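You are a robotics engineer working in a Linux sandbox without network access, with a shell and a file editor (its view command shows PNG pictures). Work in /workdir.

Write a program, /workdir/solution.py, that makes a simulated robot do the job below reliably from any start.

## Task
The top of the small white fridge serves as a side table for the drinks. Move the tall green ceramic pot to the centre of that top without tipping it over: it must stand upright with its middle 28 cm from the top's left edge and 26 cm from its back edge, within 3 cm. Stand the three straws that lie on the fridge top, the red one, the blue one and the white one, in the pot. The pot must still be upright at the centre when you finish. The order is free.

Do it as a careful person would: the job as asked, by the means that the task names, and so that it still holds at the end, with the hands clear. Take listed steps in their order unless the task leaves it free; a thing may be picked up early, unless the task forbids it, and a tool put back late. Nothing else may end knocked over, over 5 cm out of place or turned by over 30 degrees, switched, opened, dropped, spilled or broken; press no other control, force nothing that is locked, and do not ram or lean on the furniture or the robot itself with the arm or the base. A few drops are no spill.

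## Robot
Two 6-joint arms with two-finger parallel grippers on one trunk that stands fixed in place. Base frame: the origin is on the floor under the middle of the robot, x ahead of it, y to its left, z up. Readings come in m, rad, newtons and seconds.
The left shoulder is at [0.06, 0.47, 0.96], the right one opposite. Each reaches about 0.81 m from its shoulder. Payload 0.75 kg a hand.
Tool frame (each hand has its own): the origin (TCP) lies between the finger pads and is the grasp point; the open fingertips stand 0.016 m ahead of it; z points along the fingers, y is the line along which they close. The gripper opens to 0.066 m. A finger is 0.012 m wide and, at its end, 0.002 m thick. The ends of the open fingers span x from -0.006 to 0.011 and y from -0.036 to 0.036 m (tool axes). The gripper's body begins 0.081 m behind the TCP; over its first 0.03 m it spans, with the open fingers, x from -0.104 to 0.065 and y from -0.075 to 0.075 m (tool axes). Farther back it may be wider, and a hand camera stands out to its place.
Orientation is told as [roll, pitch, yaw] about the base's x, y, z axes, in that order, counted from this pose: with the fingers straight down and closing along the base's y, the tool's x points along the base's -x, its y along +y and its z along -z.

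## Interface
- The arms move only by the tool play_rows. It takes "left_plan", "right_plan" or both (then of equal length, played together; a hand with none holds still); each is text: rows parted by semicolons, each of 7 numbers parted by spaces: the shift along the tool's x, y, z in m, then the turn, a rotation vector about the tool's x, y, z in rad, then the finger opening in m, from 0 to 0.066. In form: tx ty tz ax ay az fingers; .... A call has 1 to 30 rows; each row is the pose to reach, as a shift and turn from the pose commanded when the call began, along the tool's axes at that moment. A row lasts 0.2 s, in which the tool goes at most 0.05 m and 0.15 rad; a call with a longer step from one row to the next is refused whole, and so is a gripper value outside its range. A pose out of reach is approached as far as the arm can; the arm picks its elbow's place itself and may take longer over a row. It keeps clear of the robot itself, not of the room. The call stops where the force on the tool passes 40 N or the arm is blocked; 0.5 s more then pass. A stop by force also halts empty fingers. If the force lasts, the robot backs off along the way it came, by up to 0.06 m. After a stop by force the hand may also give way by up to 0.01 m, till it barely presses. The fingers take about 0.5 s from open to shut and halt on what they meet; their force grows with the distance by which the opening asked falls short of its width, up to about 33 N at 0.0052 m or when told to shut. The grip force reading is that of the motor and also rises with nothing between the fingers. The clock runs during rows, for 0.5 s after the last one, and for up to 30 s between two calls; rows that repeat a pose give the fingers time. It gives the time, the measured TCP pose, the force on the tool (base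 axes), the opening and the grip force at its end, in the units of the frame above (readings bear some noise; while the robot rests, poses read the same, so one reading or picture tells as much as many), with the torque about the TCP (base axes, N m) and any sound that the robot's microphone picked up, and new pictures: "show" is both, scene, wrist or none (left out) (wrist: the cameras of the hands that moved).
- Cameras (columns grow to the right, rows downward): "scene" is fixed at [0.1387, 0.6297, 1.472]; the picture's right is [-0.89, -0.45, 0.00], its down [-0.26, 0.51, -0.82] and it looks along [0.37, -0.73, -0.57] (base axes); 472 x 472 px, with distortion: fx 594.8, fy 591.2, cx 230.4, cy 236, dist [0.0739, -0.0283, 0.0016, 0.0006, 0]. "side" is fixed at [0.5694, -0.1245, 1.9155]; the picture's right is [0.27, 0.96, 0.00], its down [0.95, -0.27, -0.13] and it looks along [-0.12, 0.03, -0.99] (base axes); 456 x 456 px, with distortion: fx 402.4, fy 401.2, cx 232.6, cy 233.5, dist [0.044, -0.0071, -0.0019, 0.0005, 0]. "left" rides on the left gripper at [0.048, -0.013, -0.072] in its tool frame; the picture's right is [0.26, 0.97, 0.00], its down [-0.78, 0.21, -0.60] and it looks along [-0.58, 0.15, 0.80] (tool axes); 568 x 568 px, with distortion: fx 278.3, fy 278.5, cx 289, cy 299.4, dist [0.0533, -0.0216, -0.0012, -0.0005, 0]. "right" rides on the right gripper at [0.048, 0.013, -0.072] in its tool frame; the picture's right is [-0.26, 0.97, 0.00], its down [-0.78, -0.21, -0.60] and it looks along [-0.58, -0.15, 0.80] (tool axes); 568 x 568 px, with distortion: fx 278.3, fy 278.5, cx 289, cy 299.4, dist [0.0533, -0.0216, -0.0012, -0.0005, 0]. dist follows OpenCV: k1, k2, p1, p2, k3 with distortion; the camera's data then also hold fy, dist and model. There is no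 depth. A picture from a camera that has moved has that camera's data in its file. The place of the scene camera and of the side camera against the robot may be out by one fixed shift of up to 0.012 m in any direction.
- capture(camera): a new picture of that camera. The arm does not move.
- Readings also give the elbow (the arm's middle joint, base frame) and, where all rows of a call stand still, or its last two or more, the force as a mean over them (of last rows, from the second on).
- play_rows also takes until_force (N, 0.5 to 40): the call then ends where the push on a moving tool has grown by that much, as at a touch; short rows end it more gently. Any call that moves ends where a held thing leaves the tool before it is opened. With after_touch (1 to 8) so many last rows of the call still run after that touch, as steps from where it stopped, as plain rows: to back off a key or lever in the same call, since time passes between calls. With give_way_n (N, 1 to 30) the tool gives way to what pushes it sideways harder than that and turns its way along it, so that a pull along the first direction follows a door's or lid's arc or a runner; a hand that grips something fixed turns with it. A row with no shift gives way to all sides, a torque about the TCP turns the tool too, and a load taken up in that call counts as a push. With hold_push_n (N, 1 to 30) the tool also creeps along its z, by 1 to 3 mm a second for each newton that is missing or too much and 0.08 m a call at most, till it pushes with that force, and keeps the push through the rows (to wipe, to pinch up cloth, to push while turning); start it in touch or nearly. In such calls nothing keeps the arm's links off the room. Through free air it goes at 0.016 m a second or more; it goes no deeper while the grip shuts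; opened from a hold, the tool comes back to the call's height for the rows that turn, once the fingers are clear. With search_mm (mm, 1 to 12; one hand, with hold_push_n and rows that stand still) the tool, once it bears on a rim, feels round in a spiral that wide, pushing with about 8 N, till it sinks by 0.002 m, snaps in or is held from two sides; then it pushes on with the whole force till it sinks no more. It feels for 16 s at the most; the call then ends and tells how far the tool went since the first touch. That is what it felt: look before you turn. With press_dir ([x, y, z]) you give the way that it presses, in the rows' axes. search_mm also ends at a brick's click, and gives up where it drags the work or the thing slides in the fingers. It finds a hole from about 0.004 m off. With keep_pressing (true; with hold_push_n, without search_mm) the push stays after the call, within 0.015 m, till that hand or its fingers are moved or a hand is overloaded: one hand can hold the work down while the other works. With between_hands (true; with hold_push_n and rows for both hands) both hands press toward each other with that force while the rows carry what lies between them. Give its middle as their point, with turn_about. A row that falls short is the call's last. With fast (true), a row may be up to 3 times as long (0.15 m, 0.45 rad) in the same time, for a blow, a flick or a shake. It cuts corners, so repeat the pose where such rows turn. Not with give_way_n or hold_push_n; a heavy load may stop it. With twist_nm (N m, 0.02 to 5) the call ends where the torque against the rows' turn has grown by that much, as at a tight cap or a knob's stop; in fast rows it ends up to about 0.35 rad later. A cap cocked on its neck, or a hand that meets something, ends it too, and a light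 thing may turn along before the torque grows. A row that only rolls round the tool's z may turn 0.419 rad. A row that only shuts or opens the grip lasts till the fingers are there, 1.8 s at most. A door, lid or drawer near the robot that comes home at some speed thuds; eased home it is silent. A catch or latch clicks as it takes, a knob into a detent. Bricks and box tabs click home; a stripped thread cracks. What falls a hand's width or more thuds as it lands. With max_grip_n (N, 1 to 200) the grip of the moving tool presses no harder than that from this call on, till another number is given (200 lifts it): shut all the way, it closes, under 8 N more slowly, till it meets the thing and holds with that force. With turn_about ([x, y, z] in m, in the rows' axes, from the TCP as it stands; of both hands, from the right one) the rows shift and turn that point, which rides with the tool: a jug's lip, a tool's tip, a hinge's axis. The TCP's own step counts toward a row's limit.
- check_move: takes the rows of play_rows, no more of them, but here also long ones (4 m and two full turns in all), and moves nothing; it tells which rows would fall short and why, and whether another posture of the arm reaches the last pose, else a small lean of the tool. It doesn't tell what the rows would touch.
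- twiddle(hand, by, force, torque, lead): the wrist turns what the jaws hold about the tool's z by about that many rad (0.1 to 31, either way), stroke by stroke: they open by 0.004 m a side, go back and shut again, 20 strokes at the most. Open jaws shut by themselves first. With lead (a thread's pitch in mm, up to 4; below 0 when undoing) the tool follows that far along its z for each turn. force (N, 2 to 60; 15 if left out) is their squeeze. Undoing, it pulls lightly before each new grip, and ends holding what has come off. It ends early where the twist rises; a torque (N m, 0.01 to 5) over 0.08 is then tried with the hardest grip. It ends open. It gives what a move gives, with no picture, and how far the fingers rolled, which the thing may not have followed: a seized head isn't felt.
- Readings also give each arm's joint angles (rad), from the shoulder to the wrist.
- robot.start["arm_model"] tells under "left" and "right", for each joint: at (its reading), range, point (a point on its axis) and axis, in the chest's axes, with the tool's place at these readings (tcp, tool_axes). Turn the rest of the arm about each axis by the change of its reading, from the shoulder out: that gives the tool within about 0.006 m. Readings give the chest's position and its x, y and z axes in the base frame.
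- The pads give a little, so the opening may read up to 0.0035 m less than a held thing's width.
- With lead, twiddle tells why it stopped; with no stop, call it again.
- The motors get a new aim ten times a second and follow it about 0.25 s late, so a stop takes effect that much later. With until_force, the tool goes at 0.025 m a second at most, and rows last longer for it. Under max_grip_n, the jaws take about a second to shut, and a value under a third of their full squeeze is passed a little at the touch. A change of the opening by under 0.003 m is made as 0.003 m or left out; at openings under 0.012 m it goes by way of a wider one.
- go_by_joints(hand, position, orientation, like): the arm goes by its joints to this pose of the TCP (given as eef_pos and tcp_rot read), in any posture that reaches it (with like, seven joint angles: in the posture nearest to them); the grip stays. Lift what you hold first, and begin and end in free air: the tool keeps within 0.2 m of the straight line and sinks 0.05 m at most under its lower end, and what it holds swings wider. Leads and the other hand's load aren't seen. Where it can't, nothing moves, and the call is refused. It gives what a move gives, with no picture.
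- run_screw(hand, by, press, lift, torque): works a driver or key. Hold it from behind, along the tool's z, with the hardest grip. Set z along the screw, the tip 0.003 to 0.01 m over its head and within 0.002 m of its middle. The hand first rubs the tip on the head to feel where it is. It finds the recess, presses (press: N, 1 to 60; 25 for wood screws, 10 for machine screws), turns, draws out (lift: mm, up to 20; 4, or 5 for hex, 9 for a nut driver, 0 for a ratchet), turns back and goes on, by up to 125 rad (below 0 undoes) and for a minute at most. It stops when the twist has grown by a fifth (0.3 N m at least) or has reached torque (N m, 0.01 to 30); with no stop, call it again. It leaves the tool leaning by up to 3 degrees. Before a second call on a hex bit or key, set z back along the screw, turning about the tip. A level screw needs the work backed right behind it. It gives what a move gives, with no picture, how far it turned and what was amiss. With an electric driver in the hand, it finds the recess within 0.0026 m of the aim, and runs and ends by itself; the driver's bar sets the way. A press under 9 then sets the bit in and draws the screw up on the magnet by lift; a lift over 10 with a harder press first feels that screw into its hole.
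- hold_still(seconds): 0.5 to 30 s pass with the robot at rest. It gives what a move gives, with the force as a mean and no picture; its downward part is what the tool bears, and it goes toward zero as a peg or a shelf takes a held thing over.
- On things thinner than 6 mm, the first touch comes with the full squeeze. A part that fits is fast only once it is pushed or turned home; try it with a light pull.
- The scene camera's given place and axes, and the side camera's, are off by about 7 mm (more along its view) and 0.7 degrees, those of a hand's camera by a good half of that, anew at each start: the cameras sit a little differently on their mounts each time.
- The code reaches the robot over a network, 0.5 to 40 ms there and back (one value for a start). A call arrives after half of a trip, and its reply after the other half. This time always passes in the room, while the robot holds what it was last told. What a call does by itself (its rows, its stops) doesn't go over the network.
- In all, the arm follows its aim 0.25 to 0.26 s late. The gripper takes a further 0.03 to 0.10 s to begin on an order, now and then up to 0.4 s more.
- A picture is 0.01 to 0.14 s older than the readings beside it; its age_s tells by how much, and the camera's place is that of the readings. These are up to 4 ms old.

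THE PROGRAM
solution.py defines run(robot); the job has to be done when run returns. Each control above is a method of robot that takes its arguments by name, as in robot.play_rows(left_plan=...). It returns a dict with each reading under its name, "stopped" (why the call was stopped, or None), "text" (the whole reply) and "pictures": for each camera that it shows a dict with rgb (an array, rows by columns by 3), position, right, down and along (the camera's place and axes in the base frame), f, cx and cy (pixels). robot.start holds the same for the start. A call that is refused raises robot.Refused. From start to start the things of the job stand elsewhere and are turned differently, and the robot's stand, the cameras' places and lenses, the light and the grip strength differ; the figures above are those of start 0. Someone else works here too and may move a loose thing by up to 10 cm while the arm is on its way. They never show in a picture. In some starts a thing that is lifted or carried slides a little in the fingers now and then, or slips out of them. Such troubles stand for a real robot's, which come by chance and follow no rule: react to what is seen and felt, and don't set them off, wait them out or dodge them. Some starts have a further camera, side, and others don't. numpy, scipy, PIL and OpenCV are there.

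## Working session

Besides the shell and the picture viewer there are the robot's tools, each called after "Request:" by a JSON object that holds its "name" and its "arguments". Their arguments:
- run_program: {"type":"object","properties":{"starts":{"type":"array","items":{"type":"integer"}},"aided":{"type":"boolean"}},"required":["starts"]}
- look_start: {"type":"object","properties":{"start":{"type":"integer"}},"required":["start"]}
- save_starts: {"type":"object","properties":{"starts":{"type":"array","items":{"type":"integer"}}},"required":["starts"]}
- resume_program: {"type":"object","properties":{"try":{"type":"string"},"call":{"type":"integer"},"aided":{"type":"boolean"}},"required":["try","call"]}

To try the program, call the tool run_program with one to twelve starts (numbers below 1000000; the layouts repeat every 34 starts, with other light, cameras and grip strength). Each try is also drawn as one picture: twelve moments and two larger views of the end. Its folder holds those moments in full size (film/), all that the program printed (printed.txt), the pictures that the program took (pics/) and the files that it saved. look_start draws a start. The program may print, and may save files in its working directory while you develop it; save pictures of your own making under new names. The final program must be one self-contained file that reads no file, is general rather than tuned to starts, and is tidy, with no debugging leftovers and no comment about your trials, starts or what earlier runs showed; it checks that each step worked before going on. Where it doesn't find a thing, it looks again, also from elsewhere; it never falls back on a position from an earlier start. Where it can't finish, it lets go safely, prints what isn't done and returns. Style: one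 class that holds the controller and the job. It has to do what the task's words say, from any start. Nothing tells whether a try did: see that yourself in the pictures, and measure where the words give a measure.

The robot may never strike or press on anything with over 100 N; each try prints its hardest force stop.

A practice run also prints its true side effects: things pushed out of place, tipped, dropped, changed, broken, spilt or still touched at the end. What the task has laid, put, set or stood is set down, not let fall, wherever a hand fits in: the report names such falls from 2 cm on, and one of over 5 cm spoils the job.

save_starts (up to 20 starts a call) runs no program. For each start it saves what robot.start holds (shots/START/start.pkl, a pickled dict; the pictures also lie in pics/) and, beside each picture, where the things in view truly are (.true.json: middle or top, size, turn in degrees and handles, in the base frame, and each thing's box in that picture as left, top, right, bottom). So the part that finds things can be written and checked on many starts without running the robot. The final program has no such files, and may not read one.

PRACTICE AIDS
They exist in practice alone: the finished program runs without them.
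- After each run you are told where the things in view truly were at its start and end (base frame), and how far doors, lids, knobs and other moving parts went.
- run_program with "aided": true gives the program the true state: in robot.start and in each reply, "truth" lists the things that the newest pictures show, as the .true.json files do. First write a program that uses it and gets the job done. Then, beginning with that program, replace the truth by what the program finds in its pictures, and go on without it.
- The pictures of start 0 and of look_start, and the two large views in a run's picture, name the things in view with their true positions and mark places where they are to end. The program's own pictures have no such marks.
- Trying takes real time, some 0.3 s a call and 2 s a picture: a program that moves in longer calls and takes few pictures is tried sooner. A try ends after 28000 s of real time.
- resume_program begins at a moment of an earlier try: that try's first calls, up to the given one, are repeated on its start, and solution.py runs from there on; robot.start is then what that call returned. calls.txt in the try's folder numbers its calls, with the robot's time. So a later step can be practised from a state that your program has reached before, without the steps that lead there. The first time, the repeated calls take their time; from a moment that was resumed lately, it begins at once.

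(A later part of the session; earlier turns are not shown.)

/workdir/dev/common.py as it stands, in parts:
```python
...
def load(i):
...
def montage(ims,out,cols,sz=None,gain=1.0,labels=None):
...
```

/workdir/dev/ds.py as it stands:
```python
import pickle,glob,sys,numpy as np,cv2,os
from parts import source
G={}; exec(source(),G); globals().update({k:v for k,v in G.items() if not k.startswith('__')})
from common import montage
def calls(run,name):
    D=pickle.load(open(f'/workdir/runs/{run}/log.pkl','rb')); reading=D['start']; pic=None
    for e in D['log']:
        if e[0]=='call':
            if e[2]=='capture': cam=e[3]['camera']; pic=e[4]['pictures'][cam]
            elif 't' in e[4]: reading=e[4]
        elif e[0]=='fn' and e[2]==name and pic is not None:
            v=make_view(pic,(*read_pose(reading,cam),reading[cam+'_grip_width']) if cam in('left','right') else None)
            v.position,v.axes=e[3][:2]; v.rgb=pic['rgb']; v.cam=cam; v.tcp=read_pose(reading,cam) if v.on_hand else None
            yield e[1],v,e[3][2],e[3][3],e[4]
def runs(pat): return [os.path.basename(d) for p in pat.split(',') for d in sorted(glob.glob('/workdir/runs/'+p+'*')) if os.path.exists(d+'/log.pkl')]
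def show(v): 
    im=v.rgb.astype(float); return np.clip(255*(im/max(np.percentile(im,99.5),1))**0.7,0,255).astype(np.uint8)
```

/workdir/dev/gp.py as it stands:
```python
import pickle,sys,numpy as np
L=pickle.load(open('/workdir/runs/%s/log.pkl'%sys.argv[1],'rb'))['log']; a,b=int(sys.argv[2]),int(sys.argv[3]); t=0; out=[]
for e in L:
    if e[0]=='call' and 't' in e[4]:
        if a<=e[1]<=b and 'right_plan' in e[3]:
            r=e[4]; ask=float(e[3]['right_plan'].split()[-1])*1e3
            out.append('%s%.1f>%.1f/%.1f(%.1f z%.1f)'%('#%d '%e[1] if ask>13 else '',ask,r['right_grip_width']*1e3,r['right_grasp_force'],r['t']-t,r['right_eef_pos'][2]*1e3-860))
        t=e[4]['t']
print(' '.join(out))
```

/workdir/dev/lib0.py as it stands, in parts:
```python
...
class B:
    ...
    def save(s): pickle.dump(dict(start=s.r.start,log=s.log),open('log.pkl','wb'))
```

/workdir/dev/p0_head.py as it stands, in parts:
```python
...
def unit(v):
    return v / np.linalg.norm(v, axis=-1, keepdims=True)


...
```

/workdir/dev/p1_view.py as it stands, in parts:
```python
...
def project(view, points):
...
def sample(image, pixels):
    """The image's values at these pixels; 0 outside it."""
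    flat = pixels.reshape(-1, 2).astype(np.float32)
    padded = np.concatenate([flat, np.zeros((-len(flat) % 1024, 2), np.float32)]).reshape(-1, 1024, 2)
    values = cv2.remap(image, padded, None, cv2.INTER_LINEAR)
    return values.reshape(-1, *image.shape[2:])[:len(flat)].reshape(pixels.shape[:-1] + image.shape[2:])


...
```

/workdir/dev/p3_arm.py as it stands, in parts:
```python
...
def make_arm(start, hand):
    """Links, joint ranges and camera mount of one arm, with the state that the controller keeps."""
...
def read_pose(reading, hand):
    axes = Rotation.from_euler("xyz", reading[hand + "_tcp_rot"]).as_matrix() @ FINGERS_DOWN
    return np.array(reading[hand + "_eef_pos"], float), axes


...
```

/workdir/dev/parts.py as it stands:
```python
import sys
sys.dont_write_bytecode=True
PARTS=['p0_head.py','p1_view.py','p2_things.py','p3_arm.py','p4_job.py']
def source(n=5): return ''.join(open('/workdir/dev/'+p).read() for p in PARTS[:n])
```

View /workdir/dev/o.png

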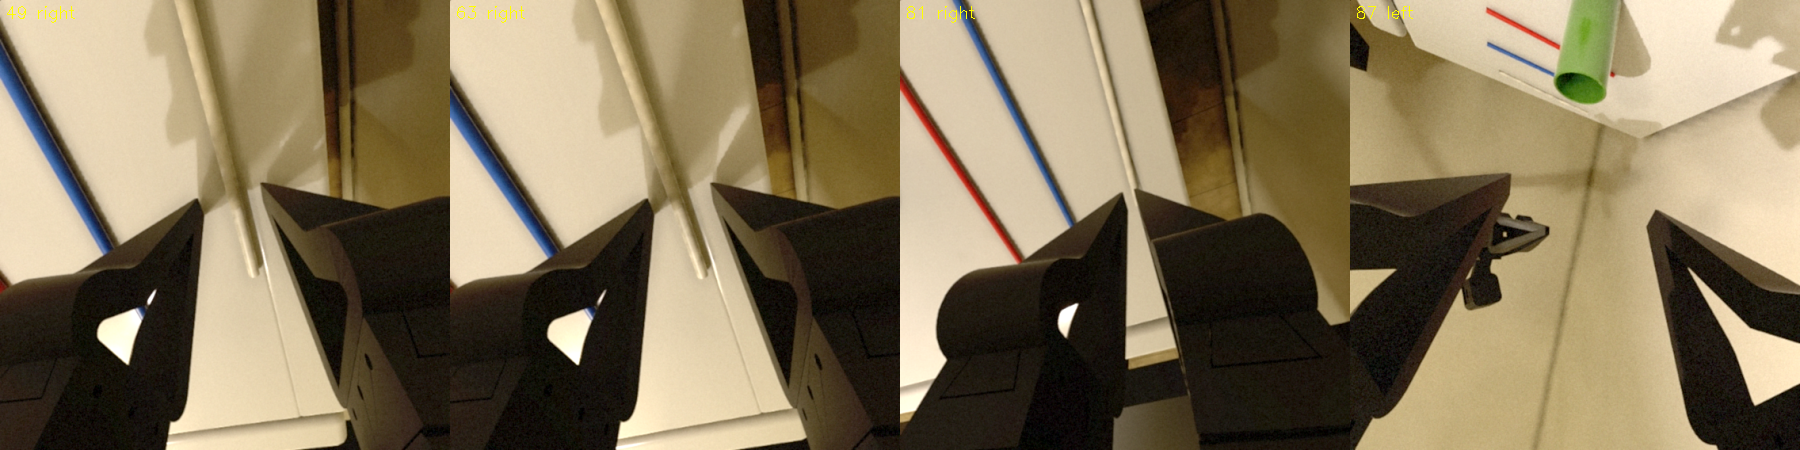

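```bash
cd /workdir/dev; for r in 019_start0 020_start14 020_start15; do n=$(grep -B1 "no hold" ../runs/$r/trace.txt | head -1 | grep -o '#[0-9]*' | tr -d '#'); grep -B3 "no hold" ../runs/$r/trace.txt | cut -c1-150; python3 gp.py $r $((n+1)) $((n+44)) | sed 's/ z[0-9.]*)/)/g; s/#[0-9]* 14.0>/|/g'; done; grep -h pinch ../runs/0{19,20}*/trace.txt | awk '{print $4,$9}' | tr '\n' ' '
```

```text
  #354 line r n=1 p=[0.5162,-0.2247,0.8822] err=[2.6 1.6 2.1] 0.7deg F=[3.1, 3.4, 6.2] g=0.03
  #367 touch_down r n=14 p=[0.5171,-0.2248,0.8656] F=[8.7, 5.1, 14.8] g=0.03/0.4 arg=(([0.5136,-0.2263,0.8691],),0.0010)
  #368 find_lying (blue) -> [[0.4768,-0.2249,0.8552],[0.6738,-0.2215,0.8552]] (0.0s)
PRINT Trouble: the fingers find no hold on the straw
|14.8/1.3(1.0) 10.7>11.3/1.4(0.8) |14.4/0.9(1.2) 9.1>9.4/0.6(0.9) |14.0/0.1(0.8) 7.9>8.6/1.1(0.9) |14.0/0.0(0.8) 7.4>8.6/0.7(0.7) |13.3/0.0(0.9) 7.4>8.2/0.3(1.0) |13.7/0.1(0.9) 7.2>7.4/0.0(0.9) |13.7/0.0(1.0) 6.7>7.4/0.1(0.9) |13.7/0.1(0.9) 6.7>7.4/0.0(0.8) |13.7/0.1(0.9) 6.7>7.0/0.0(1.0) |13.7/0.1(0.7) 6.5>7.0/0.0(0.9) |13.3/0.0(1.0) 6.5>6.2/0.1(0.7) |13.7/0.1(0.9) 6.0>5.5/0.0(0.8) |14.0/0.1(0.9) 6.0>5.9/0.0(0.9) |12.9/0.0(1.0) 6.0>5.9/0.1(0.9) |13.3/0.1(0.9) 6.0>6.2/0.0(1.0) |13.7/0.0(0.9) 6.0>5.5/0.0(1.0) |12.9/0.1(0.7) 6.0>5.9/0.1(0.9) |13.3/0.0(0.9) 6.0>6.2/0.0(0.8) |13.7/0.0(0.9) 6.0>5.1/0.1(1.0) |13.7/0.1(0.9) 6.0>5.1/0.0(0.9) |13.7/0.0(1.0) 6.0>5.1/0.0(0.7) |13.7/0.0(0.9) 6.0>5.1/0.1(1.0)
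  #182 line r n=1 p=[0.5108,-0.2156,0.8803] err=[-0.1 -0.3  0.2] 0.3deg F=[4.7, 3.0, 7.0] g=0.0296
  #193 touch_down r n=12 p=[0.5102,-0.2154,0.8667] F=[7.6, 5.7, 12.2] g=0.0299/0.4 arg=(([0.5109,-0.2153,0.8691],),0.0010)
  #194 find_lying (blue) -> [[0.4727,-0.2148,0.8552],[0.6697,-0.2148,0.8552]] (0.0s)
PRINT Trouble: the fingers find no hold on the straw
|14.2/1.7(1.0) 10.7>10.7/2.1(1.2) |14.2/0.0(2.1) 8.7>8.4/0.1(0.8) |13.6/0.0(1.3) 7.3>7.0/0.1(0.9) |13.9/0.0(1.4) 6.5>6.1/0.0(0.9) |14.2/0.1(1.4) 6.0>6.1/0.0(0.9) |14.2/0.0(1.4) 6.0>6.1/0.1(0.7) |14.2/0.0(1.3) 6.0>6.4/0.1(1.0) |14.5/0.1(1.3) 6.0>7.0/0.1(1.0) |13.9/0.0(1.3) 6.0>5.8/0.1(0.9) |13.9/0.1(1.2) 6.0>5.8/0.2(0.9) |13.9/0.1(1.4) 6.0>5.8/0.2(0.9) |13.9/0.0(1.2) 6.0>6.1/0.2(0.9) |13.9/0.0(1.4) 6.0>6.1/0.2(0.9) |13.9/0.1(1.3) 6.0>6.1/0.7(1.0) |13.9/0.0(1.3) 6.0>6.1/0.2(1.0) |13.9/0.2(0.9) 6.0>6.1/0.2(0.9) |13.9/0.0(0.9) 6.0>6.1/0.0(1.0) |13.9/0.1(1.3) 6.0>6.1/0.0(1.0) |13.9/0.1(1.3) 6.0>6.1/0.1(0.9) |13.9/0.1(0.8) 6.0>6.1/0.0(0.9) |13.9/0.0(1.2) 6.0>6.1/0.1(1.1) |13.9/0.0(0.9) 6.0>6.1/0.1(0.8)
  #69 line r n=1 p=[0.4562,-0.2817,0.8785] err=[0.7 0.3 0.5] 0.3deg F=[2.2, 1.4, 6.1] g=0.0301
  #78 touch_down r n=10 p=[0.4577,-0.2811,0.8668] F=[2.3, 0.3, 15.0] g=0.0297/0.0 arg=(([0.4555,-0.282,0.867],),0.0010)
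  #79 find_lying (white) -> [[0.4173,-0.2843,0.8531],[0.6142,-0.2809,0.8531]] (0.0s)
PRINT Trouble: the fingers find no hold on the straw
|14.0/0.9(1.0) 10.7>11.9/2.7(0.7) |14.0/0.1(2.0) 9.4>10.1/0.6(0.9) |14.3/0.0(1.3) 8.3>8.4/0.1(0.7) |14.3/0.0(0.7) 7.3>6.6/0.1(0.9) |13.6/0.2(0.9) 6.2>5.6/0.1(0.9) |13.6/0.0(0.9) 6.0>5.3/0.1(0.9) |14.3/0.1(1.1) 6.0>6.6/0.1(1.2) |13.6/0.0(0.9) 6.0>5.3/0.0(0.7) |14.3/0.0(0.9) 6.0>6.6/0.1(0.9) |13.6/0.3(0.9) 6.0>4.9/0.0(0.9) |14.0/0.0(1.0) 6.0>5.9/0.0(0.9) |14.0/0.0(0.9) 6.0>5.9/0.0(0.7) |14.0/0.1(0.7) 6.0>6.3/0.1(0.9) |14.3/0.0(0.9) 6.0>6.3/0.1(0.9) |14.3/0.0(0.9) 6.0>6.6/0.2(1.0) |13.6/0.0(0.9) 6.0>5.3/0.1(0.7) |14.3/0.1(0.7) 6.0>6.6/0.1(0.9) |13.6/0.0(0.9) 6.0>5.3/0.0(0.9) |14.3/0.1(0.9) 6.0>6.6/0.1(0.9) |13.6/0.0(0.8) 6.0>5.3/0.0(0.9) |14.3/0.1(0.9) 6.0>6.6/0.1(0.7) |13.6/0.0(0.9) 6.0>5.3/0.1(0.9)
n=96 g=0.0051/0.7 n=118 g=0.0055/1.7 n=84 g=0.0051/0.7 n=14 g=0.0054/1.3 n=12 g=0.0054/0.8 n=44 g=0.0055/1.0 n=52 g=0.0055/1.0 n=48 g=0.0055/0.8 n=34 g=0.0055/1.2 n=32 g=0.0055/1.3 n=12 g=0.0053/1.2 n=16 g=0.0057/1.6 n=64 g=0.0053/0.8 n=34 g=0.0056/1.6 n=70 g=0.0053/1.0 n=14 g=0.0056/1.4 n=74 g=0.0054/0.8 n=62 g=0.0056/1.1 n=12 g=0.0055/0.8 n=12 g=0.0055/1.1 n=26 g=0.0055/0.9 n=32 g=0.0053/0.9 n=20 g=0.0056/1.2 n=16 g=0.0055/1.0 n=146 g=0.0055/0.8 n=12 g=0.0055/0.8 n=24 g=0.0055/1.3 n=50 g=0.0055/0.7 n=118 g=0.0055/0.7 n=22 g=0.0055/1.6 
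```

```bash
cd /workdir/dev; cat > pn.py <<'E'
import pickle,sys,glob,os,numpy as np
def pinches(run):
    L=pickle.load(open('/workdir/runs/%s/log.pkl'%run,'rb'))['log']; t=0; cur=[]; out=[]; col=None
    for e in L:
        if e[0]=='fn' and e[2]=='find_lying': col=e[3][2][1]
        if e[0]=='call' and 't' in e[4]:
            r=e[4]; dt=r['t']-t; t=r['t']
            if 'right_plan' not in e[3]: continue
            rows=e[3]['right_plan'].split(';'); v=np.array(rows[-1].split(),float); ask=v[6]*1e3
            if len(rows)==1 and not v[:6].any() and 1<ask<15: cur.append((e[1],ask,r['right_grip_width']*1e3,r['right_grasp_force'],dt,r['right_eef_pos'][2]*1e3-860))
            elif cur: out.append((col,np.array(cur),(ask,r['right_grip_width']*1e3,r['right_grasp_force']))); cur=[]
    return out
if __name__=='__main__':
  for d in [d for p in sys.argv[1].split(',') for d in sorted(glob.glob('/workdir/runs/'+p+'*'))]:
    for col,c,after in pinches(os.path.basename(d)):
        k=c[c[:,1]<13]; s=''
        for w in sorted(set(np.round(k[:,2],1))):
            if w<6.25: f=k[np.round(k[:,2],1)==w,3]; s+=' %.1f:%dx%.1f(%.1f)'%(w,len(f),np.median(f),f.max())
        print(d.split('start')[1],col[0],'n=%d'%len(k),'z%.1f'%k[-1,5],s,'| long',np.round(k[(k[:,4]>1.35)][:,[1,2,4]],1).tolist() if (k[:,4]>1.35).any() else '','| after %.1f/%.1f'%after[1:])
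E
python3 -B pn.py 019,020
```

```text
0 w n=48 z4.8  5.1:12x0.1(0.7) 5.5:11x0.1(0.5) 5.9:7x0.1(0.1) 6.2:8x0.1(0.1) | long [[6.0, 5.9, 1.4]] | after 5.5/0.8
0 r n=59 z5.2  5.5:20x0.1(1.7) 5.9:18x0.1(1.1) 6.2:9x0.0(0.2) | long  | after 5.5/1.6
0 b n=80 z4.8  5.1:7x0.1(0.4) 5.5:25x0.1(0.4) 5.9:20x0.1(0.7) 6.2:12x0.1(0.2) | long  | after 29.6/0.0
0 b n=42 z4.8  5.1:4x0.3(0.7) 5.5:11x0.2(0.6) 5.9:9x0.1(0.1) 6.2:8x0.1(0.1) | long  | after 5.5/0.7
12 r n=7 z6.1  5.4:1x1.3(1.3) | long  | after 5.4/1.3
12 b n=6 z6.2  5.4:1x0.8(0.8) 5.8:2x0.5(0.5) | long  | after 5.4/0.9
12 w n=80 z6.0  5.1:5x0.1(0.2) 5.4:8x0.1(0.1) 5.8:7x0.0(0.1) 6.1:12x0.0(0.4) | long  | after 30.1/0.0
12 w n=80 z6.0  5.1:4x0.1(0.1) 5.4:8x0.0(0.2) 5.8:7x0.0(0.1) 6.1:3x0.0(0.1) | long  | after 29.4/0.1
3 w n=22 z6.7  5.5:1x1.0(1.0) 5.7:5x1.0(1.2) 6.0:6x0.2(0.7) | long  | after 5.5/0.2
3 r n=26 z6.5  5.5:4x0.3(1.0) 5.7:3x0.6(0.8) 6.0:8x0.1(0.8) | long  | after 5.5/0.8
3 b n=24 z6.6  5.5:1x0.8(0.8) 6.0:10x0.2(0.9) | long  | after 5.5/0.1
5 w n=17 z6.6  5.5:1x1.2(1.2) 5.7:1x0.4(0.4) 6.0:3x0.0(0.0) 6.2:3x0.0(0.3) | long  | after 5.5/0.8
5 r n=16 z6.7  5.5:1x1.3(1.3) 6.0:3x0.4(0.5) 6.2:4x0.3(0.5) | long  | after 5.5/0.7
5 b n=6 z6.3  5.3:1x1.2(1.2) 5.5:1x0.2(0.2) | long  | after 5.3/0.9
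10 w n=8 z5.8  5.7:1x1.6(1.6) | long [[6.4, 6.3, 1.5]] | after 5.1/0.1
11 w n=32 z7.0  5.3:3x0.3(0.8) 5.6:3x0.7(0.8) 5.9:9x0.1(0.6) 6.2:4x0.1(0.1) | long  | after 5.3/1.4
11 r n=17 z7.3  5.6:2x1.1(1.6) 5.9:2x0.5(1.0) 6.2:2x0.1(0.1) | long  | after 5.3/1.0
11 b n=35 z7.0  5.3:2x0.6(1.0) 5.6:7x0.0(0.2) 5.9:8x0.1(0.1) 6.2:3x0.0(0.1) | long  | after 5.3/0.9
13 w n=7 z5.6  5.6:1x1.4(1.4) 6.1:1x0.6(0.6) | long  | after 5.4/0.2
13 r n=37 z6.2  5.4:3x0.6(0.8) 5.6:7x0.6(0.6) 5.8:1x0.2(0.2) 5.9:5x0.0(1.2) 6.1:4x0.1(0.2) | long [[6.0, 5.6, 1.4]] | after 5.6/0.6
13 b n=31 z5.9  5.6:1x1.1(1.1) 5.8:2x0.3(0.7) 5.9:6x0.1(0.6) 6.1:5x0.0(1.1) | long  | after 5.6/1.0
14 w n=6 z6.8  5.5:1x0.8(0.8) | long  | after 5.5/1.1
14 r n=6 z7.6  5.5:1x1.1(1.1) | long  | after 5.5/1.4
14 b n=80 z15.3  4.9:1x0.1(0.1) 5.2:6x0.1(0.1) 5.5:11x0.1(0.2) 5.8:11x0.1(0.2) 6.1:25x0.1(0.7) | long  | after 30.4/0.0
14 b n=13 z8.8  5.5:1x0.9(0.9) 5.8:5x0.4(1.4) 6.1:1x0.1(0.1) | long  | after 5.5/1.2
15 w n=80 z7.2  4.9:1x0.0(0.0) 5.3:18x0.1(0.3) 5.6:10x0.1(0.1) 5.9:14x0.0(0.3) | long  | after 30.4/0.1
15 r n=16 z7.3  5.3:1x0.9(0.9) 5.6:1x0.8(0.8) | long  | after 5.3/1.2
15 b n=10 z7.8  5.6:1x1.2(1.2) | long  | after 5.6/0.4
6 r n=8 z5.5  5.5:1x1.0(1.0) | long  | after 5.5/0.4
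6 b n=73 z5.7  5.5:1x0.8(0.8) 5.6:2x0.6(0.7) 5.7:7x0.6(0.9) 5.9:14x0.5(1.2) 6.0:30x0.1(0.8) 6.2:8x0.1(0.1) | long  | after 5.5/1.0
7 r n=6 z5.6  5.5:1x0.8(0.8) 6.2:1x1.0(1.0) | long  | after 5.5/1.0
7 b n=12 z5.5  5.5:1x1.3(1.3) 6.0:2x0.1(0.1) 6.2:1x0.1(0.1) | long  | after 5.5/1.3
8 w n=25 z6.2  5.5:1x0.7(0.7) 5.8:2x0.2(0.3) 6.0:5x0.1(0.5) | long  | after 5.5/0.9
8 r n=59 z6.0  5.5:1x0.7(0.7) 5.8:5x0.5(1.8) 6.0:12x0.2(1.7) 6.2:6x0.2(0.9) | long  | after 5.8/1.3
8 b n=11 z6.1  5.5:1x1.6(1.6) 6.0:1x1.0(1.0) | long  | after 5.5/1.1
```

```bash
cd /workdir/dev; cat > w3.py <<'E'
from ds import *
ims=[]
for name,nn in (('find_lying',31),('find_upright',81)):
    for n,v,a,kw,out in calls('020_start10',name):
        if n!=nn: continue
        c=np.array([.598,-.29,.853])
        X,Y=np.meshgrid(np.arange(-.11,.02,.00025),np.arange(-.03,.09,.00025),indexing='ij')
        im=sample(v.rgb,project(v,c+np.stack([X,Y,0*X],-1))).astype(float)
        ims.append(np.clip(200*(im/np.median(im[im.sum(-1)>30],0))**1.5,0,255).astype(np.uint8))
montage(ims,'o.png',2)
E
python3 -B w3.py; python3 gp.py 020_start14 194 356 | tr '#' '\n' | awk 'NR%5==0' | cut -c1-70
```

```text
201 14.0>13.9/0.0(1.4 z7.2) 6.5>6.1/0.0(0.9 z7.3) 
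211 14.0>13.9/0.0(1.3 z8.2) 6.0>5.8/0.1(0.9 z8.3) 
221 14.0>13.9/0.1(1.3 z9.2) 6.0>6.1/0.7(1.0 z9.3) 
231 14.0>13.9/0.1(1.3 z9.9) 6.0>6.1/0.1(0.9 z9.9) 
241 14.0>13.9/0.1(1.4 z10.1) 6.0>6.1/0.1(0.7 z10.2) 
251 14.0>13.9/0.1(1.2 z10.6) 6.0>6.1/0.1(0.7 z10.7) 
261 14.0>13.9/0.0(1.4 z11.3) 6.0>5.8/0.1(0.7 z11.4) 
271 14.0>13.9/0.0(1.8 z11.8) 6.0>5.8/0.1(0.9 z11.8) 
281 14.0>13.6/0.0(1.2 z12.3) 6.0>5.5/0.1(0.9 z12.3) 
291 14.0>14.2/0.0(1.3 z12.6) 6.0>6.4/0.1(1.0 z12.7) 
301 14.0>13.9/0.1(1.3 z13.3) 6.0>6.1/0.1(1.0 z13.3) 
311 14.0>13.6/0.1(1.2 z13.7) 6.0>5.2/0.1(0.7 z13.8) 
321 14.0>14.2/0.1(1.4 z14.3) 6.0>6.7/0.1(0.9 z14.2) 
331 14.0>13.9/0.1(1.2 z14.6) 6.0>5.8/0.1(0.9 z14.7) 
341 14.0>14.2/0.1(1.3 z15.0) 6.0>6.4/0.1(0.9 z15.0) 
351 14.0>14.2/0.0(1.0 z15.2) 6.0>6.1/0.0(0.7 z15.3) 
```

View /workdir/dev/o.png

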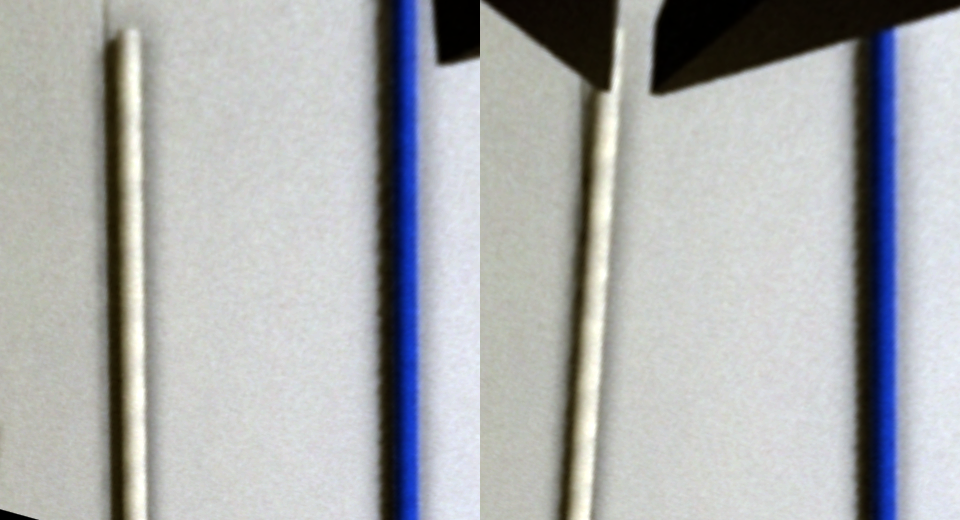

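```bash
cd /workdir/dev; cat > pl.py <<'E'
import pickle,sys,glob,os,numpy as np
R=[]
for d in sorted(glob.glob('/workdir/runs/0[012]*')):
    if not os.path.exists(d+'/log.pkl'): continue
    L=pickle.load(open(d+'/log.pkl','rb'))['log']; t=0; w0=0; hist=[]
    for e in L:
        if e[0]=='call' and 't' in e[4]:
            r=e[4]; dt=r['t']-t; t=r['t']; w=r['right_grip_width']*1e3
            if 'right_plan' in e[3] and 'max_grip_n' not in e[3]:
                rows=e[3]['right_plan'].split(';'); v=np.array(rows[-1].split(),float); ask=v[6]*1e3
                if len(rows)==1 and not v[:6].any() and 4<ask<11.9 and 12<w0<16:
                    R.append((ask,w0,w,r['right_grasp_force'],dt,int(d.split('/')[-1][:3]),int(d.split('start')[1]),e[1],hist[-1] if hist else 0)); hist.append(r['right_grasp_force'])
            w0=w
R=np.array(R); np.save('R.npy',R); dev=R[:,2]-R[:,0]; np.set_printoptions(suppress=True,linewidth=200,precision=1)
print(len(R)); print('dt hist',np.histogram(R[:,4],[0,.85,1.05,1.25,1.45,2,9])[0])
print('dev hist',dict(zip(np.arange(-1.6,2.4,.2).round(1).tolist(),np.histogram(dev,np.arange(-1.6,2.5,.2))[0].tolist())))
print('ask w0 w F dt run start n prevF'); print(R[R[:,4]>1.32]); print('big dev'); print(R[(dev>1.45)&(R[:,4]<=1.32)])
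E
python3 -B pl.py
```

```text
Traceback (most recent call last):
  File "/workdir/dev/pl.py", line 7, in <module>
    if e[0]=='call' and 't' in e[4]:
       ~^^^
KeyError: 0
```

```bash
cd /workdir/dev; sed -i "s#runs/0\[012\]\*'))#runs/0[12]*'))#" pl.py; python3 -B pl.py
```

```text
2223
dt hist [ 586 1570   52   12    3    0]
dev hist {-1.6: 0, -1.4: 0, -1.2: 5, -1.0: 72, -0.8: 146, -0.6: 235, -0.4: 225, -0.2: 404, -0.0: 256, 0.2: 218, 0.4: 163, 0.6: 163, 0.8: 138, 1.0: 94, 1.2: 29, 1.4: 5, 1.6: 12, 1.8: 8, 2.0: 1, 2.2: 3}
ask w0 w F dt run start n prevF
[[  4.8  13.6   4.6   0.1   1.7  16.    2.  251.    0.4]
 [  4.5  12.2   3.7   0.    1.4  16.    5.  475.    0.4]
 [  5.9  14.2   5.9   0.    1.5  17.   16.  200.    0.2]
 [  6.   12.9   5.9   0.    1.4  19.    0.   90.    0.2]
 [  6.4  13.5   6.3   0.    1.5  20.   10.   77.    1.6]
 [  6.   12.8   5.6   0.4   1.4  20.   13.  221.    0.1]]
big dev
[[  6.2  15.4   7.8   3.1   0.7  17.    2.   35.    0. ]
 [  6.2  13.3   8.1   3.8   0.9  17.    2.   39.    3. ]
 [  6.2  13.6   7.8   2.4   0.7  17.    2.   77.    1. ]
 [  6.2  13.3   7.8   3.1   0.9  17.    2.  133.    1.4]
 [  6.2  13.6   7.8   1.6   0.8  17.    2.  151.    1.1]
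 [  6.2  13.6   7.8   2.    0.9  17.    2.  161.    1.2]
 [  6.2  13.3   7.8   2.4   0.9  17.    2.  179.    1.2]
 [  6.2  13.6   8.1   2.8   1.   17.    2.  181.    2.4]
 [ 10.7  14.4  13.1   8.    1.2  19.   12.  201.    0.8]
 [ 10.1  12.8  12.8   7.3   0.7  19.   12.  203.    8. ]
 [ 10.   12.8  12.5   6.8   0.7  19.   12.  205.    7.3]
 [  9.8  12.5  12.5   6.5   0.7  19.   12.  207.    6.8]
 [  9.8  12.5  12.5   6.9   0.7  19.   12.  209.    6.5]
 [  9.8  12.5  12.5   6.7   0.7  19.   12.  211.    6.9]
 [  9.8  12.5  12.5   6.2   0.8  19.   12.  213.    6.7]
 [  9.8  12.5  12.2   6.6   0.8  19.   12.  215.    6.2]
 [  9.6  12.2  12.2   6.    0.7  19.   12.  217.    6.6]
 [  9.6  12.2  12.2   6.3   0.7  19.   12.  219.    6. ]
 [  9.6  12.2  12.2   5.8   0.7  19.   12.  221.    6.3]
 [  9.6  15.   11.5   5.2   0.9  19.   12.  223.    5.8]
 [  9.2  14.7  11.8   8.6   0.7  19.   12.  225.    5.2]
 [  9.2  14.7  12.2   8.4   0.7  19.   12.  227.    8.6]
 [  9.2  15.   11.2   3.6   0.9  19.   12.  229.    8.4]
 [  8.2  14.1  10.9   8.9   0.8  19.   12.  233.    6. ]
 [  8.2  14.4  10.6   6.7   0.9  19.   12.  235.    8.9]
 [  8.2  14.4  10.2   4.3   0.7  19.   12.  237.    6.7]
 [  8.2  14.4  10.6   6.    1.2  19.   12.  239.    4.3]
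 [  8.2  13.4   9.9   9.    0.8  19.   12.  241.    6. ]
 [  8.2  14.1  10.2   7.9   1.   19.   12.  243.    9. ]
 [  8.2  14.4  10.2   4.4   0.9  19.   12.  245.    7.9]
 [  8.2  14.1   9.9   5.4   0.9  19.   12.  247.    4.4]
 [ 10.7  14.7  13.4  10.6   0.8  19.   12.  413.    0. ]
 [ 10.3  13.4  13.4   9.9   0.7  19.   12.  415.   10.6]
 [ 10.3  13.4  13.4   9.2   0.7  19.   12.  417.    9.9]
 [ 10.3  13.4  13.4   9.3   0.8  19.   12.  419.    9.2]
 [ 10.3  13.4  13.4   8.8   0.8  19.   12.  421.    9.3]
 [ 10.3  13.1  13.1   9.    0.7  19.   12.  423.    8.8]
 [ 10.1  13.1  13.1   8.1   0.7  19.   12.  425.    9. ]
 [ 10.1  13.1  13.1   7.9   0.7  19.   12.  427.    8.1]
 [ 10.1  12.8  12.8   7.8   0.7  19.   12.  429.    7.9]
 [ 10.   12.8  12.8   7.6   0.8  19.   12.  431.    7.8]
 [ 10.   12.8  12.8   7.2   0.8  19.   12.  433.    7.6]
 [ 10.   12.8  12.5   7.1   0.7  19.   12.  435.    7.2]
 [  9.8  12.5  12.5   6.7   0.7  19.   12.  437.    7.1]
 [  9.8  12.5  12.5   6.6   0.7  19.   12.  439.    6.7]
 [  9.8  12.5  12.5   6.1   0.8  19.   12.  441.    6.6]
 [  9.8  12.5  12.5   6.    0.8  19.   12.  443.    6.1]
 [  9.8  12.5  12.5   5.7   0.8  19.   12.  445.    6. ]
 [  9.8  12.5  12.5   6.2   0.7  19.   12.  447.    5.7]
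 [  9.8  12.2  12.2   5.8   0.7  19.   12.  449.    6.2]
 [  9.6  12.2  12.2   5.8   0.7  19.   12.  451.    5.8]
 [  9.6  12.2  12.2   5.6   0.8  19.   12.  453.    5.8]
 [  9.6  12.2  12.2   5.7   0.8  19.   12.  455.    5.6]
 [  9.6  12.2  12.2   5.7   0.8  19.   12.  457.    5.7]
 [  9.6  12.2  12.2   5.3   0.7  19.   12.  459.    5.7]
 [  9.6  12.2  12.2   5.1   0.7  19.   12.  461.    5.3]
 [  9.6  12.2  12.2   5.2   0.7  19.   12.  463.    5.1]
 [  9.6  12.2  12.2   6.2   0.8  19.   12.  465.    5.2]
 [  9.6  15.4  12.2   6.1   0.8  19.   12.  467.    6.2]
 [  9.6  15.   12.2   6.5   0.8  19.   12.  469.    6.1]
 [  9.6  15.4  12.5   8.6   1.   19.   12.  471.    6.5]
 [  9.6  12.5  12.2   7.    0.7  19.   12.  473.    8.6]
 [  9.6  12.2  12.2   6.2   0.7  19.   12.  475.    7. ]
 [  9.6  15.   11.2   3.4   0.7  19.   12.  477.    6.2]
 [  9.   14.1  10.9   8.8   0.9  19.   12.  479.    3.4]
 [  8.8  13.8  10.6   3.3   0.7  19.   12.  481.    8.8]
 [  8.6  13.4  10.6   4.1   0.7  19.   12.  483.    3.3]
 [  8.6  13.4  10.9   5.7   0.7  19.   12.  485.    4.1]
 [ 10.7  15.2  12.4   4.2   0.9  19.    5.  248.    1.3]
 [  9.4  15.2  10.9   2.3   0.9  20.   11.  172.    2.8]
 [  7.2  13.9   8.9   1.8   0.9  20.    8.  181.    1.6]
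 [ 10.7  15.1  12.2   3.4   0.9  20.    8.  345.    0.7]]
```

```bash
cd /workdir/dev; cat > pz.py <<'E'
import pickle,sys,glob,os,numpy as np
from pn import pinches
for run,k in [a.split(':') for a in sys.argv[1:]]:
    col,c,_=pinches(run)[int(k)]; n0=int(c[0,0])
    L={e[1]:e for e in pickle.load(open('/workdir/runs/%s/log.pkl'%run,'rb'))['log'] if e[0]=='call'}
    ns=[n for n in range(n0-6,min(n0+22,int(c[-1,0])+1)) if 't' in L[n][4]]; R=[L[n][4] for n in ns]
    print(run,col)
    print(' Fz',' '.join('%5.1f'%r['right_force'][2] for r in R))
    print(' z ',' '.join('%5.1f'%(r['right_eef_pos'][2]*1e3-860) for r in R))
    print(' dy',' '.join('%5.1f'%((r['right_eef_pos'][1]-R[4]['right_eef_pos'][1])*1e3) for r in R))
    print(' w ',' '.join('%5.1f'%(r['right_grip_width']*1e3) for r in R))
    print(' F ',' '.join('%5.1f'%r['right_grasp_force'] for r in R))
E
python3 -B pz.py 020_start10:0 020_start14:2 019_start0:0 019_start3:0 020_start8:1 020_start11:1
```

```text
020_start10 white
 Fz   6.2   7.1   8.4   8.5  11.0   9.3   7.0   8.7   7.0  11.4   7.1  11.9   6.4  11.8  11.1  10.1   6.3  12.2   9.7  12.2   7.1
 z    8.0   6.4   6.3   6.3   6.2   6.0   5.8   5.5   5.8   5.7   5.8   5.5   5.9   5.5   5.6   5.7   5.7   5.6   5.7   5.6   5.8
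 dy   0.2  -0.2  -0.1  -0.1   0.0   3.1   4.4   3.1   4.8   2.5   4.6   2.5   4.3   1.3   3.6   1.6   3.6   0.9   3.0   0.3   2.8
 w   29.7  29.7  29.4  29.4  29.4  14.4  11.1  14.1   8.4  12.9   8.7  13.2   7.2  13.5   6.9  13.2   7.2  13.5   6.3  13.5   5.7
 F    0.1   0.0   0.1   0.1   0.0   0.3   1.8   0.1   1.2   0.0   1.5   0.1   1.2   0.0   0.1   0.2   1.6   0.1   0.0   0.1   1.6
020_start14 blue
 Fz   6.1   8.4   9.8  10.7  12.2   9.0   7.3  -1.9  -0.7  -0.5  -0.7  -0.6  -0.2  -1.8  -0.3  -0.9  -1.2  -1.8   0.0  -0.2  -1.4  -1.4  -0.1  -0.9  -0.7  -1.5  -1.9
 z    7.5   6.8   6.8   6.7   6.7   6.6   6.6   6.9   6.9   7.0   7.1   7.2   7.3   7.4   7.5   7.6   7.7   7.8   7.9   8.0   8.1   8.2   8.3   8.5   8.6   8.7   8.8
 dy   0.1   0.0   0.0   0.0   0.0  -2.6  -3.2  -3.2  -3.1  -3.1  -3.0  -3.0  -2.9  -2.8  -2.8  -2.7  -2.7  -2.6  -2.6  -2.5  -2.5  -2.4  -2.4  -2.2  -2.1  -2.1  -2.0
 w   29.6  29.6  29.6  29.6  29.9  14.2  10.7  14.2   8.4  13.6   7.0  13.9   6.1  14.2   6.1  14.2   6.1  14.2   6.4  14.5   7.0  13.9   5.8  13.9   5.8  13.9   5.8
 F    0.0   0.6   0.1   0.7   0.4   1.7   2.1   0.0   0.1   0.0   0.1   0.0   0.0   0.1   0.0   0.0   0.1   0.0   0.1   0.1   0.1   0.0   0.1   0.1   0.2   0.1   0.2
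019_start0 white
 Fz   5.2   7.7   9.0  11.7  15.6  12.7  11.4  10.8  11.2  10.5   7.6   7.3   9.3   7.4   7.7   7.0  10.5   6.9   9.9   9.2   5.0   9.1   4.7   9.4   5.5   8.8   4.4
 z    6.6   5.5   5.4   5.4   5.2   4.9   5.0   5.0   4.9   5.1   4.9   5.3   4.9   5.0   5.0   5.2   5.0   5.1   4.9   5.1   5.1   5.2   4.9   5.2   5.0   4.9   5.0
 dy  -0.1   0.0   0.0   0.0   0.0  -2.9  -3.7  -2.0  -2.7  -0.8  -1.8   0.7  -0.4   1.6   0.7   2.6   1.6   3.6   2.5   4.4   3.2   4.7   3.0   4.9   3.6   5.4   4.1
 w   30.0  30.0  30.0  30.0  30.0  14.8  11.3  14.4   9.7  13.7   8.2  14.0   8.2  14.0   8.2  13.7   7.8  13.3   6.6  13.3   6.2  14.0   5.9  13.3   5.9  13.7   6.6
 F    0.0   0.3   0.4   0.3   0.6   2.6   2.1   0.0   1.7   0.1   0.8   0.1   0.8   0.1   1.1   0.0   0.5   0.1   0.1   0.2   0.0   0.0   0.1   0.0   0.1   0.0   0.1
019_start3 white
 Fz   5.7   6.9   7.7   9.2   9.5   9.8  13.2   0.6   1.9   1.2   1.3   0.0   0.7   1.5   1.2  -0.2   2.8   0.3   1.8   0.7   1.1  -0.3   3.1   0.5   2.1   1.3   1.0
 z    7.8   6.8   6.5   6.5   6.4   6.5   6.4   6.7   6.7   6.7   6.7   6.7   6.7   6.7   6.7   6.7   6.7   6.7   6.7   6.7   6.7   6.7   6.7   6.7   6.5   6.5   6.5
 dy  -0.1   0.0   0.0   0.0   0.0  -0.8  -1.3  -1.1  -1.0  -1.3  -0.9  -1.2  -0.9  -1.2  -0.9  -1.2  -0.9  -1.3  -0.8  -1.2  -0.9  -1.3  -0.8  -0.9  -0.4  -0.7  -0.4
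 w   30.0  30.0  30.0  30.0  30.2  15.0  12.0  14.0  10.0  14.3   8.3  14.3   6.7  13.8   5.7  13.8   5.7  13.8   5.7  13.8   5.7  13.8   5.7  13.8   6.0  14.0   6.0
 F    0.0   0.0   0.4   0.1   0.4   1.6   2.3   0.0   0.2   0.1   0.4   0.1   0.4   0.1   0.5   0.0   1.2   0.0   1.1   0.0   0.5   0.1   1.0   0.0   0.7   0.0   0.5
020_start8 red
 Fz   6.0   8.3  10.8  10.8  12.0  15.4   8.8  13.8  11.6   8.5   6.8   7.9   8.6  10.8  11.8   9.5   8.6   5.0  10.1   5.4   9.1   4.7   9.6  11.5  11.7   5.6   8.0
 z    7.2   6.7   6.5   6.5   6.4   5.9   6.1   5.8   5.8   6.2   6.0   6.2   6.1   6.2   6.0   6.1   6.0   6.2   6.0   6.2   6.0   6.3   6.1   6.2   5.9   6.3   6.0
 dy   0.0   0.0   0.0   0.0   0.0  -3.2  -4.1  -2.2  -2.7  -0.5  -2.1  -0.1  -1.6   1.2  -1.2   0.2  -1.1   0.9  -0.7   0.9  -0.6   0.9  -0.7   1.9  -0.2   2.4   0.6
 w   29.5  29.5  29.8  29.8  29.8  15.1  11.5  15.1   9.1  14.2   8.9  13.9   8.2  13.9   8.9  13.4   7.4  13.9   6.7  13.2   6.7  13.2   7.2  13.9   6.7  12.7   6.0
 F    0.1   0.6   0.4   0.8   1.2   3.7   2.7   2.1   2.4   0.1   1.0   0.0   1.6   0.2   1.8   0.0   1.3   0.0   1.7   0.1   1.4   0.0   1.4   0.0   1.7   0.2   0.8
020_start11 red
 Fz   4.9   6.5  12.5  11.2  13.8  12.2  13.8  12.7  10.3   6.6   7.0  11.3   6.9   5.0  10.3  10.3  11.5   4.7   9.8   6.7  12.8   8.6   7.1   8.0   7.3   6.1  10.6
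 z    8.5   8.1   8.0   7.8   7.8   7.4   7.3   7.6   7.5   7.7   7.4   7.4   7.5   7.5   7.4   7.5   7.6   7.7   7.3   7.8   7.2   7.7   7.6   7.6   7.5   7.8   7.4
 dy  -0.4  -0.2  -0.1  -0.1   0.0  -2.3  -3.2  -1.4  -2.3  -1.1  -2.3  -0.6  -2.2  -0.5  -1.7   1.0  -0.7   1.5   0.2   2.1   1.0   3.3   1.6   3.4   1.0   2.8   1.8
 w   30.1  30.1  30.1  30.1  30.4  14.9  11.8  15.2  10.9  13.6   9.9  13.9   8.4  13.9   8.7  13.9   8.1  13.9   7.7  13.3   7.1  13.6   7.1  13.6   6.8  13.3   6.8
 F    0.1   0.1   0.0   0.7   0.9   2.4   2.8   1.1   2.3   0.1   1.3   0.4   1.7   0.2   1.3   0.3   1.3   0.1   0.9   0.0   0.5   0.1   0.0   0.0   0.0   0.1   0.7
```

```bash
cd /workdir/dev; cat > u1.py <<'E'
from ds import *
held=[];first=[]
for r in runs('019,020'):
    s=r[9:]+': '
    for n,v,a,kw,out in calls(r,'find_upright'):
        top,col,st,en,slack=a
        if out is None: s+='[%s%d None] '%(col[0],n); continue
        side=unit(np.cross(unit(en-st),(st+en)/2-v.position)); o=((out[0]-st)@side*1e3,(out[1]-en)@side*1e3,(out[2]-en)@unit(en-st)*1e3)
        if slack[0]<.01: s+='\n   H%s %.0f,%.0f '%(col[0],*o[:2])
        elif slack[0]<.028: s+='(%.0f,%.0f,%.0f)'%o
        else: s+=' S(%.0f,%.0f)'%o[:2]
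    print(s)
E
python3 -B u1.py
```

```text
0: 
   Hw -1,-1 (0,0,2)(12,7,1)(-1,-3,-3)(-2,-2,-5) S(26,72) S(25,56)
   Hr 0,0 (-3,-3,-4)(10,6,-4)(0,0,1)(0,-1,-1) S(24,69) S(23,60)
   Hb 0,0 (-1,-3,-8)(10,5,-9)(1,1,5)(-1,-1,5) S(30,78) S(14,52)
12: 
   Hr 1,1 (4,4,11)(12,16,17)(0,0,-5)(-1,-4,-10) S(25,77) S(18,56)
   Hb 1,1 (2,1,4)(11,11,6)(0,0,8)(0,0,8) S(25,73) S(22,60)
3: 
   Hw -2,-6 (1,0,5)(-4,-3,3) S(25,68) S(22,67)
   Hr -1,-1 (-1,-3,36)(-3,-2,3) S(19,63) S(23,65)
   Hb -1,-1 (1,-2,10)(-4,-4,9) S(29,71) S(16,59)
5: 
   Hw 2,0 (5,11,8)(2,6,9)(0,0,8)(-1,-1,4) S(26,68) S(22,67)
   Hr 0,0 (5,10,11)(3,5,15)(1,1,2)(0,0,2) S(23,67) S(23,67)
   Hb 1,1 (6,12,31)(4,7,29)(0,-2,-10)(-2,-3,-11) S(30,77) S(15,59)
10: 
   Hw -4,-4 (-25,-35,-4)[w89 None] [w91 None] 
11: 
   Hw -2,-2 (-1,2,-9)(10,7,-9)(-1,2,11)(0,1,13) S(27,75) S(19,56)
   Hr 0,0 (-4,2,-8)(10,10,-6)(0,2,3)(2,2,3) S(20,64) S(23,63)
   Hb 0,0 (-2,4,-5)(10,10,-2)(0,0,2)(2,2,1) S(30,77) S(14,50)
13: 
   Hw 2,2 (5,5,10)(-17,-17,13)(-1,-1,8)(-1,-1,5) S(26,70) S(24,61)
   Hr 3,3 (3,3,33)(-14,-14,28)(0,0,32)(0,-1,-6) S(21,67) S(23,65)
   Hb 3,3 (4,4,43)(-14,-15,46)(-2,-2,-13)(0,1,-18) S(29,74) S(14,56)
14: 
   Hw -4,-4 (0,3,6)(1,5,24) S(25,65) S(24,68)
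   Hr 2,2 (-3,-3,3)(1,1,1) S(19,59) S(24,64)
   Hb 2,2 (0,2,5)(2,5,5) S(29,71) S(16,56)
15: 
   Hr 0,0 (5,7,8)(-2,-2,8)(-2,-2,1)(0,0,0) S(21,63) S(23,69)
   Hb 0,0 (4,5,5)(-2,-2,5)(0,0,2)(0,1,1) S(15,53) S(24,68)
6: 
   Hr 0,0 (7,7,8)(-5,-5,8)(0,0,1)(2,1,1) S(22,65) S(23,68)
   Hb 0,0 (7,8,9)(-2,-2,14)(-1,-1,-6)(0,-2,-10) S(17,59) S(25,68)
7: 
   Hr 1,1 (2,-7,4)(-3,-2,2)(0,0,1)(0,0,-0) S(24,69) S(22,62)
   Hb 1,1 (3,-5,-0)(-3,-3,-4) S(18,62) S(24,64)
8: 
   Hw -1,-1 (7,15,0)(-1,-4,0)(-1,-1,-1)(-1,-1,-2) S(27,72) S(25,61)
   Hr -2,-2 (3,11,6)(-3,-7,6)(0,1,3)(1,3,6) S(23,69) S(23,64)
   Hb -2,-2 (5,13,5)(-2,-4,5)(-2,-2,3)(1,1,4) S(30,76) S(15,57)
```

```bash
cd /workdir/dev; cat > fm.py <<'E'
from ds import *
for r in runs(sys.argv[1]):
    D=pickle.load(open(f'/workdir/runs/{r}/log.pkl','rb')); arms={h:make_arm(D['start'],h) for h in('left','right')}; out=[]
    for e in D['log']:
        if e[0]=='call' and 't' in e[4]:
            for h,arm in arms.items():
                if h+'_plan' in e[3]:
                    tcp,ax=read_pose(e[4],h); sl=arm.upper+arm.fore-np.linalg.norm(tcp-arm.hand*ax[:,2]-arm.shoulder)
                    out.append((np.linalg.norm(e[4][h+'_force']),e[1],h[0],sl*1e3,tcp[2],e[4][h+'_grip_width']*1e3))
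    out.sort(reverse=True); print(r[9:],' | '.join('%.0fN #%d %s sl%.0f z%.2f w%.0f'%o for o in out[:4]))
E
python3 -B fm.py 019,020
```

```text
0 34N #19 r sl28 z0.95 w3 | 34N #20 r sl29 z0.95 w3 | 33N #18 r sl24 z0.95 w3 | 32N #17 r sl24 z0.95 w3
12 34N #20 r sl30 z0.95 w4 | 32N #23 r sl33 z0.95 w30 | 32N #18 r sl28 z0.96 w4 | 32N #21 r sl31 z0.95 w4
3 35N #16 r sl36 z0.95 w4 | 34N #17 r sl36 z0.95 w4 | 34N #19 r sl38 z0.95 w4 | 33N #18 r sl37 z0.95 w4
5 39N #56 r sl19 z0.96 w5 | 33N #62 r sl23 z0.95 w5 | 31N #66 r sl37 z1.04 w30 | 30N #14 l sl27 z0.96 w4
10 37N #16 r sl36 z0.95 w6 | 36N #17 r sl37 z0.95 w6 | 34N #13 r sl33 z0.95 w6 | 33N #9 r sl28 z0.94 w45
11 38N #16 r sl28 z0.96 w3 | 35N #18 r sl30 z0.96 w3 | 35N #20 r sl32 z0.96 w3 | 35N #21 r sl33 z0.96 w3
13 39N #50 r sl33 z0.96 w4 | 38N #51 r sl34 z0.95 w4 | 36N #49 r sl31 z0.96 w4 | 35N #48 r sl31 z0.96 w4
14 39N #45 r sl27 z0.96 w4 | 38N #47 r sl30 z0.96 w4 | 36N #48 r sl31 z0.96 w4 | 36N #46 r sl28 z0.96 w4
15 38N #45 r sl27 z0.97 w5 | 37N #43 r sl27 z0.95 w5 | 36N #16 l sl25 z0.94 w4 | 35N #19 l sl25 z0.95 w4
6 35N #27 r sl32 z0.96 w5 | 31N #28 r sl33 z0.95 w5 | 30N #29 r sl35 z0.95 w5 | 30N #33 r sl37 z0.95 w5
7 39N #43 r sl33 z0.95 w6 | 35N #46 r sl36 z0.95 w6 | 34N #44 r sl34 z0.95 w6 | 34N #42 r sl32 z0.95 w6
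8 37N #38 r sl30 z0.96 w4 | 36N #37 r sl28 z0.96 w4 | 35N #41 r sl33 z0.95 w4 | 34N #39 r sl30 z0.95 w4
```

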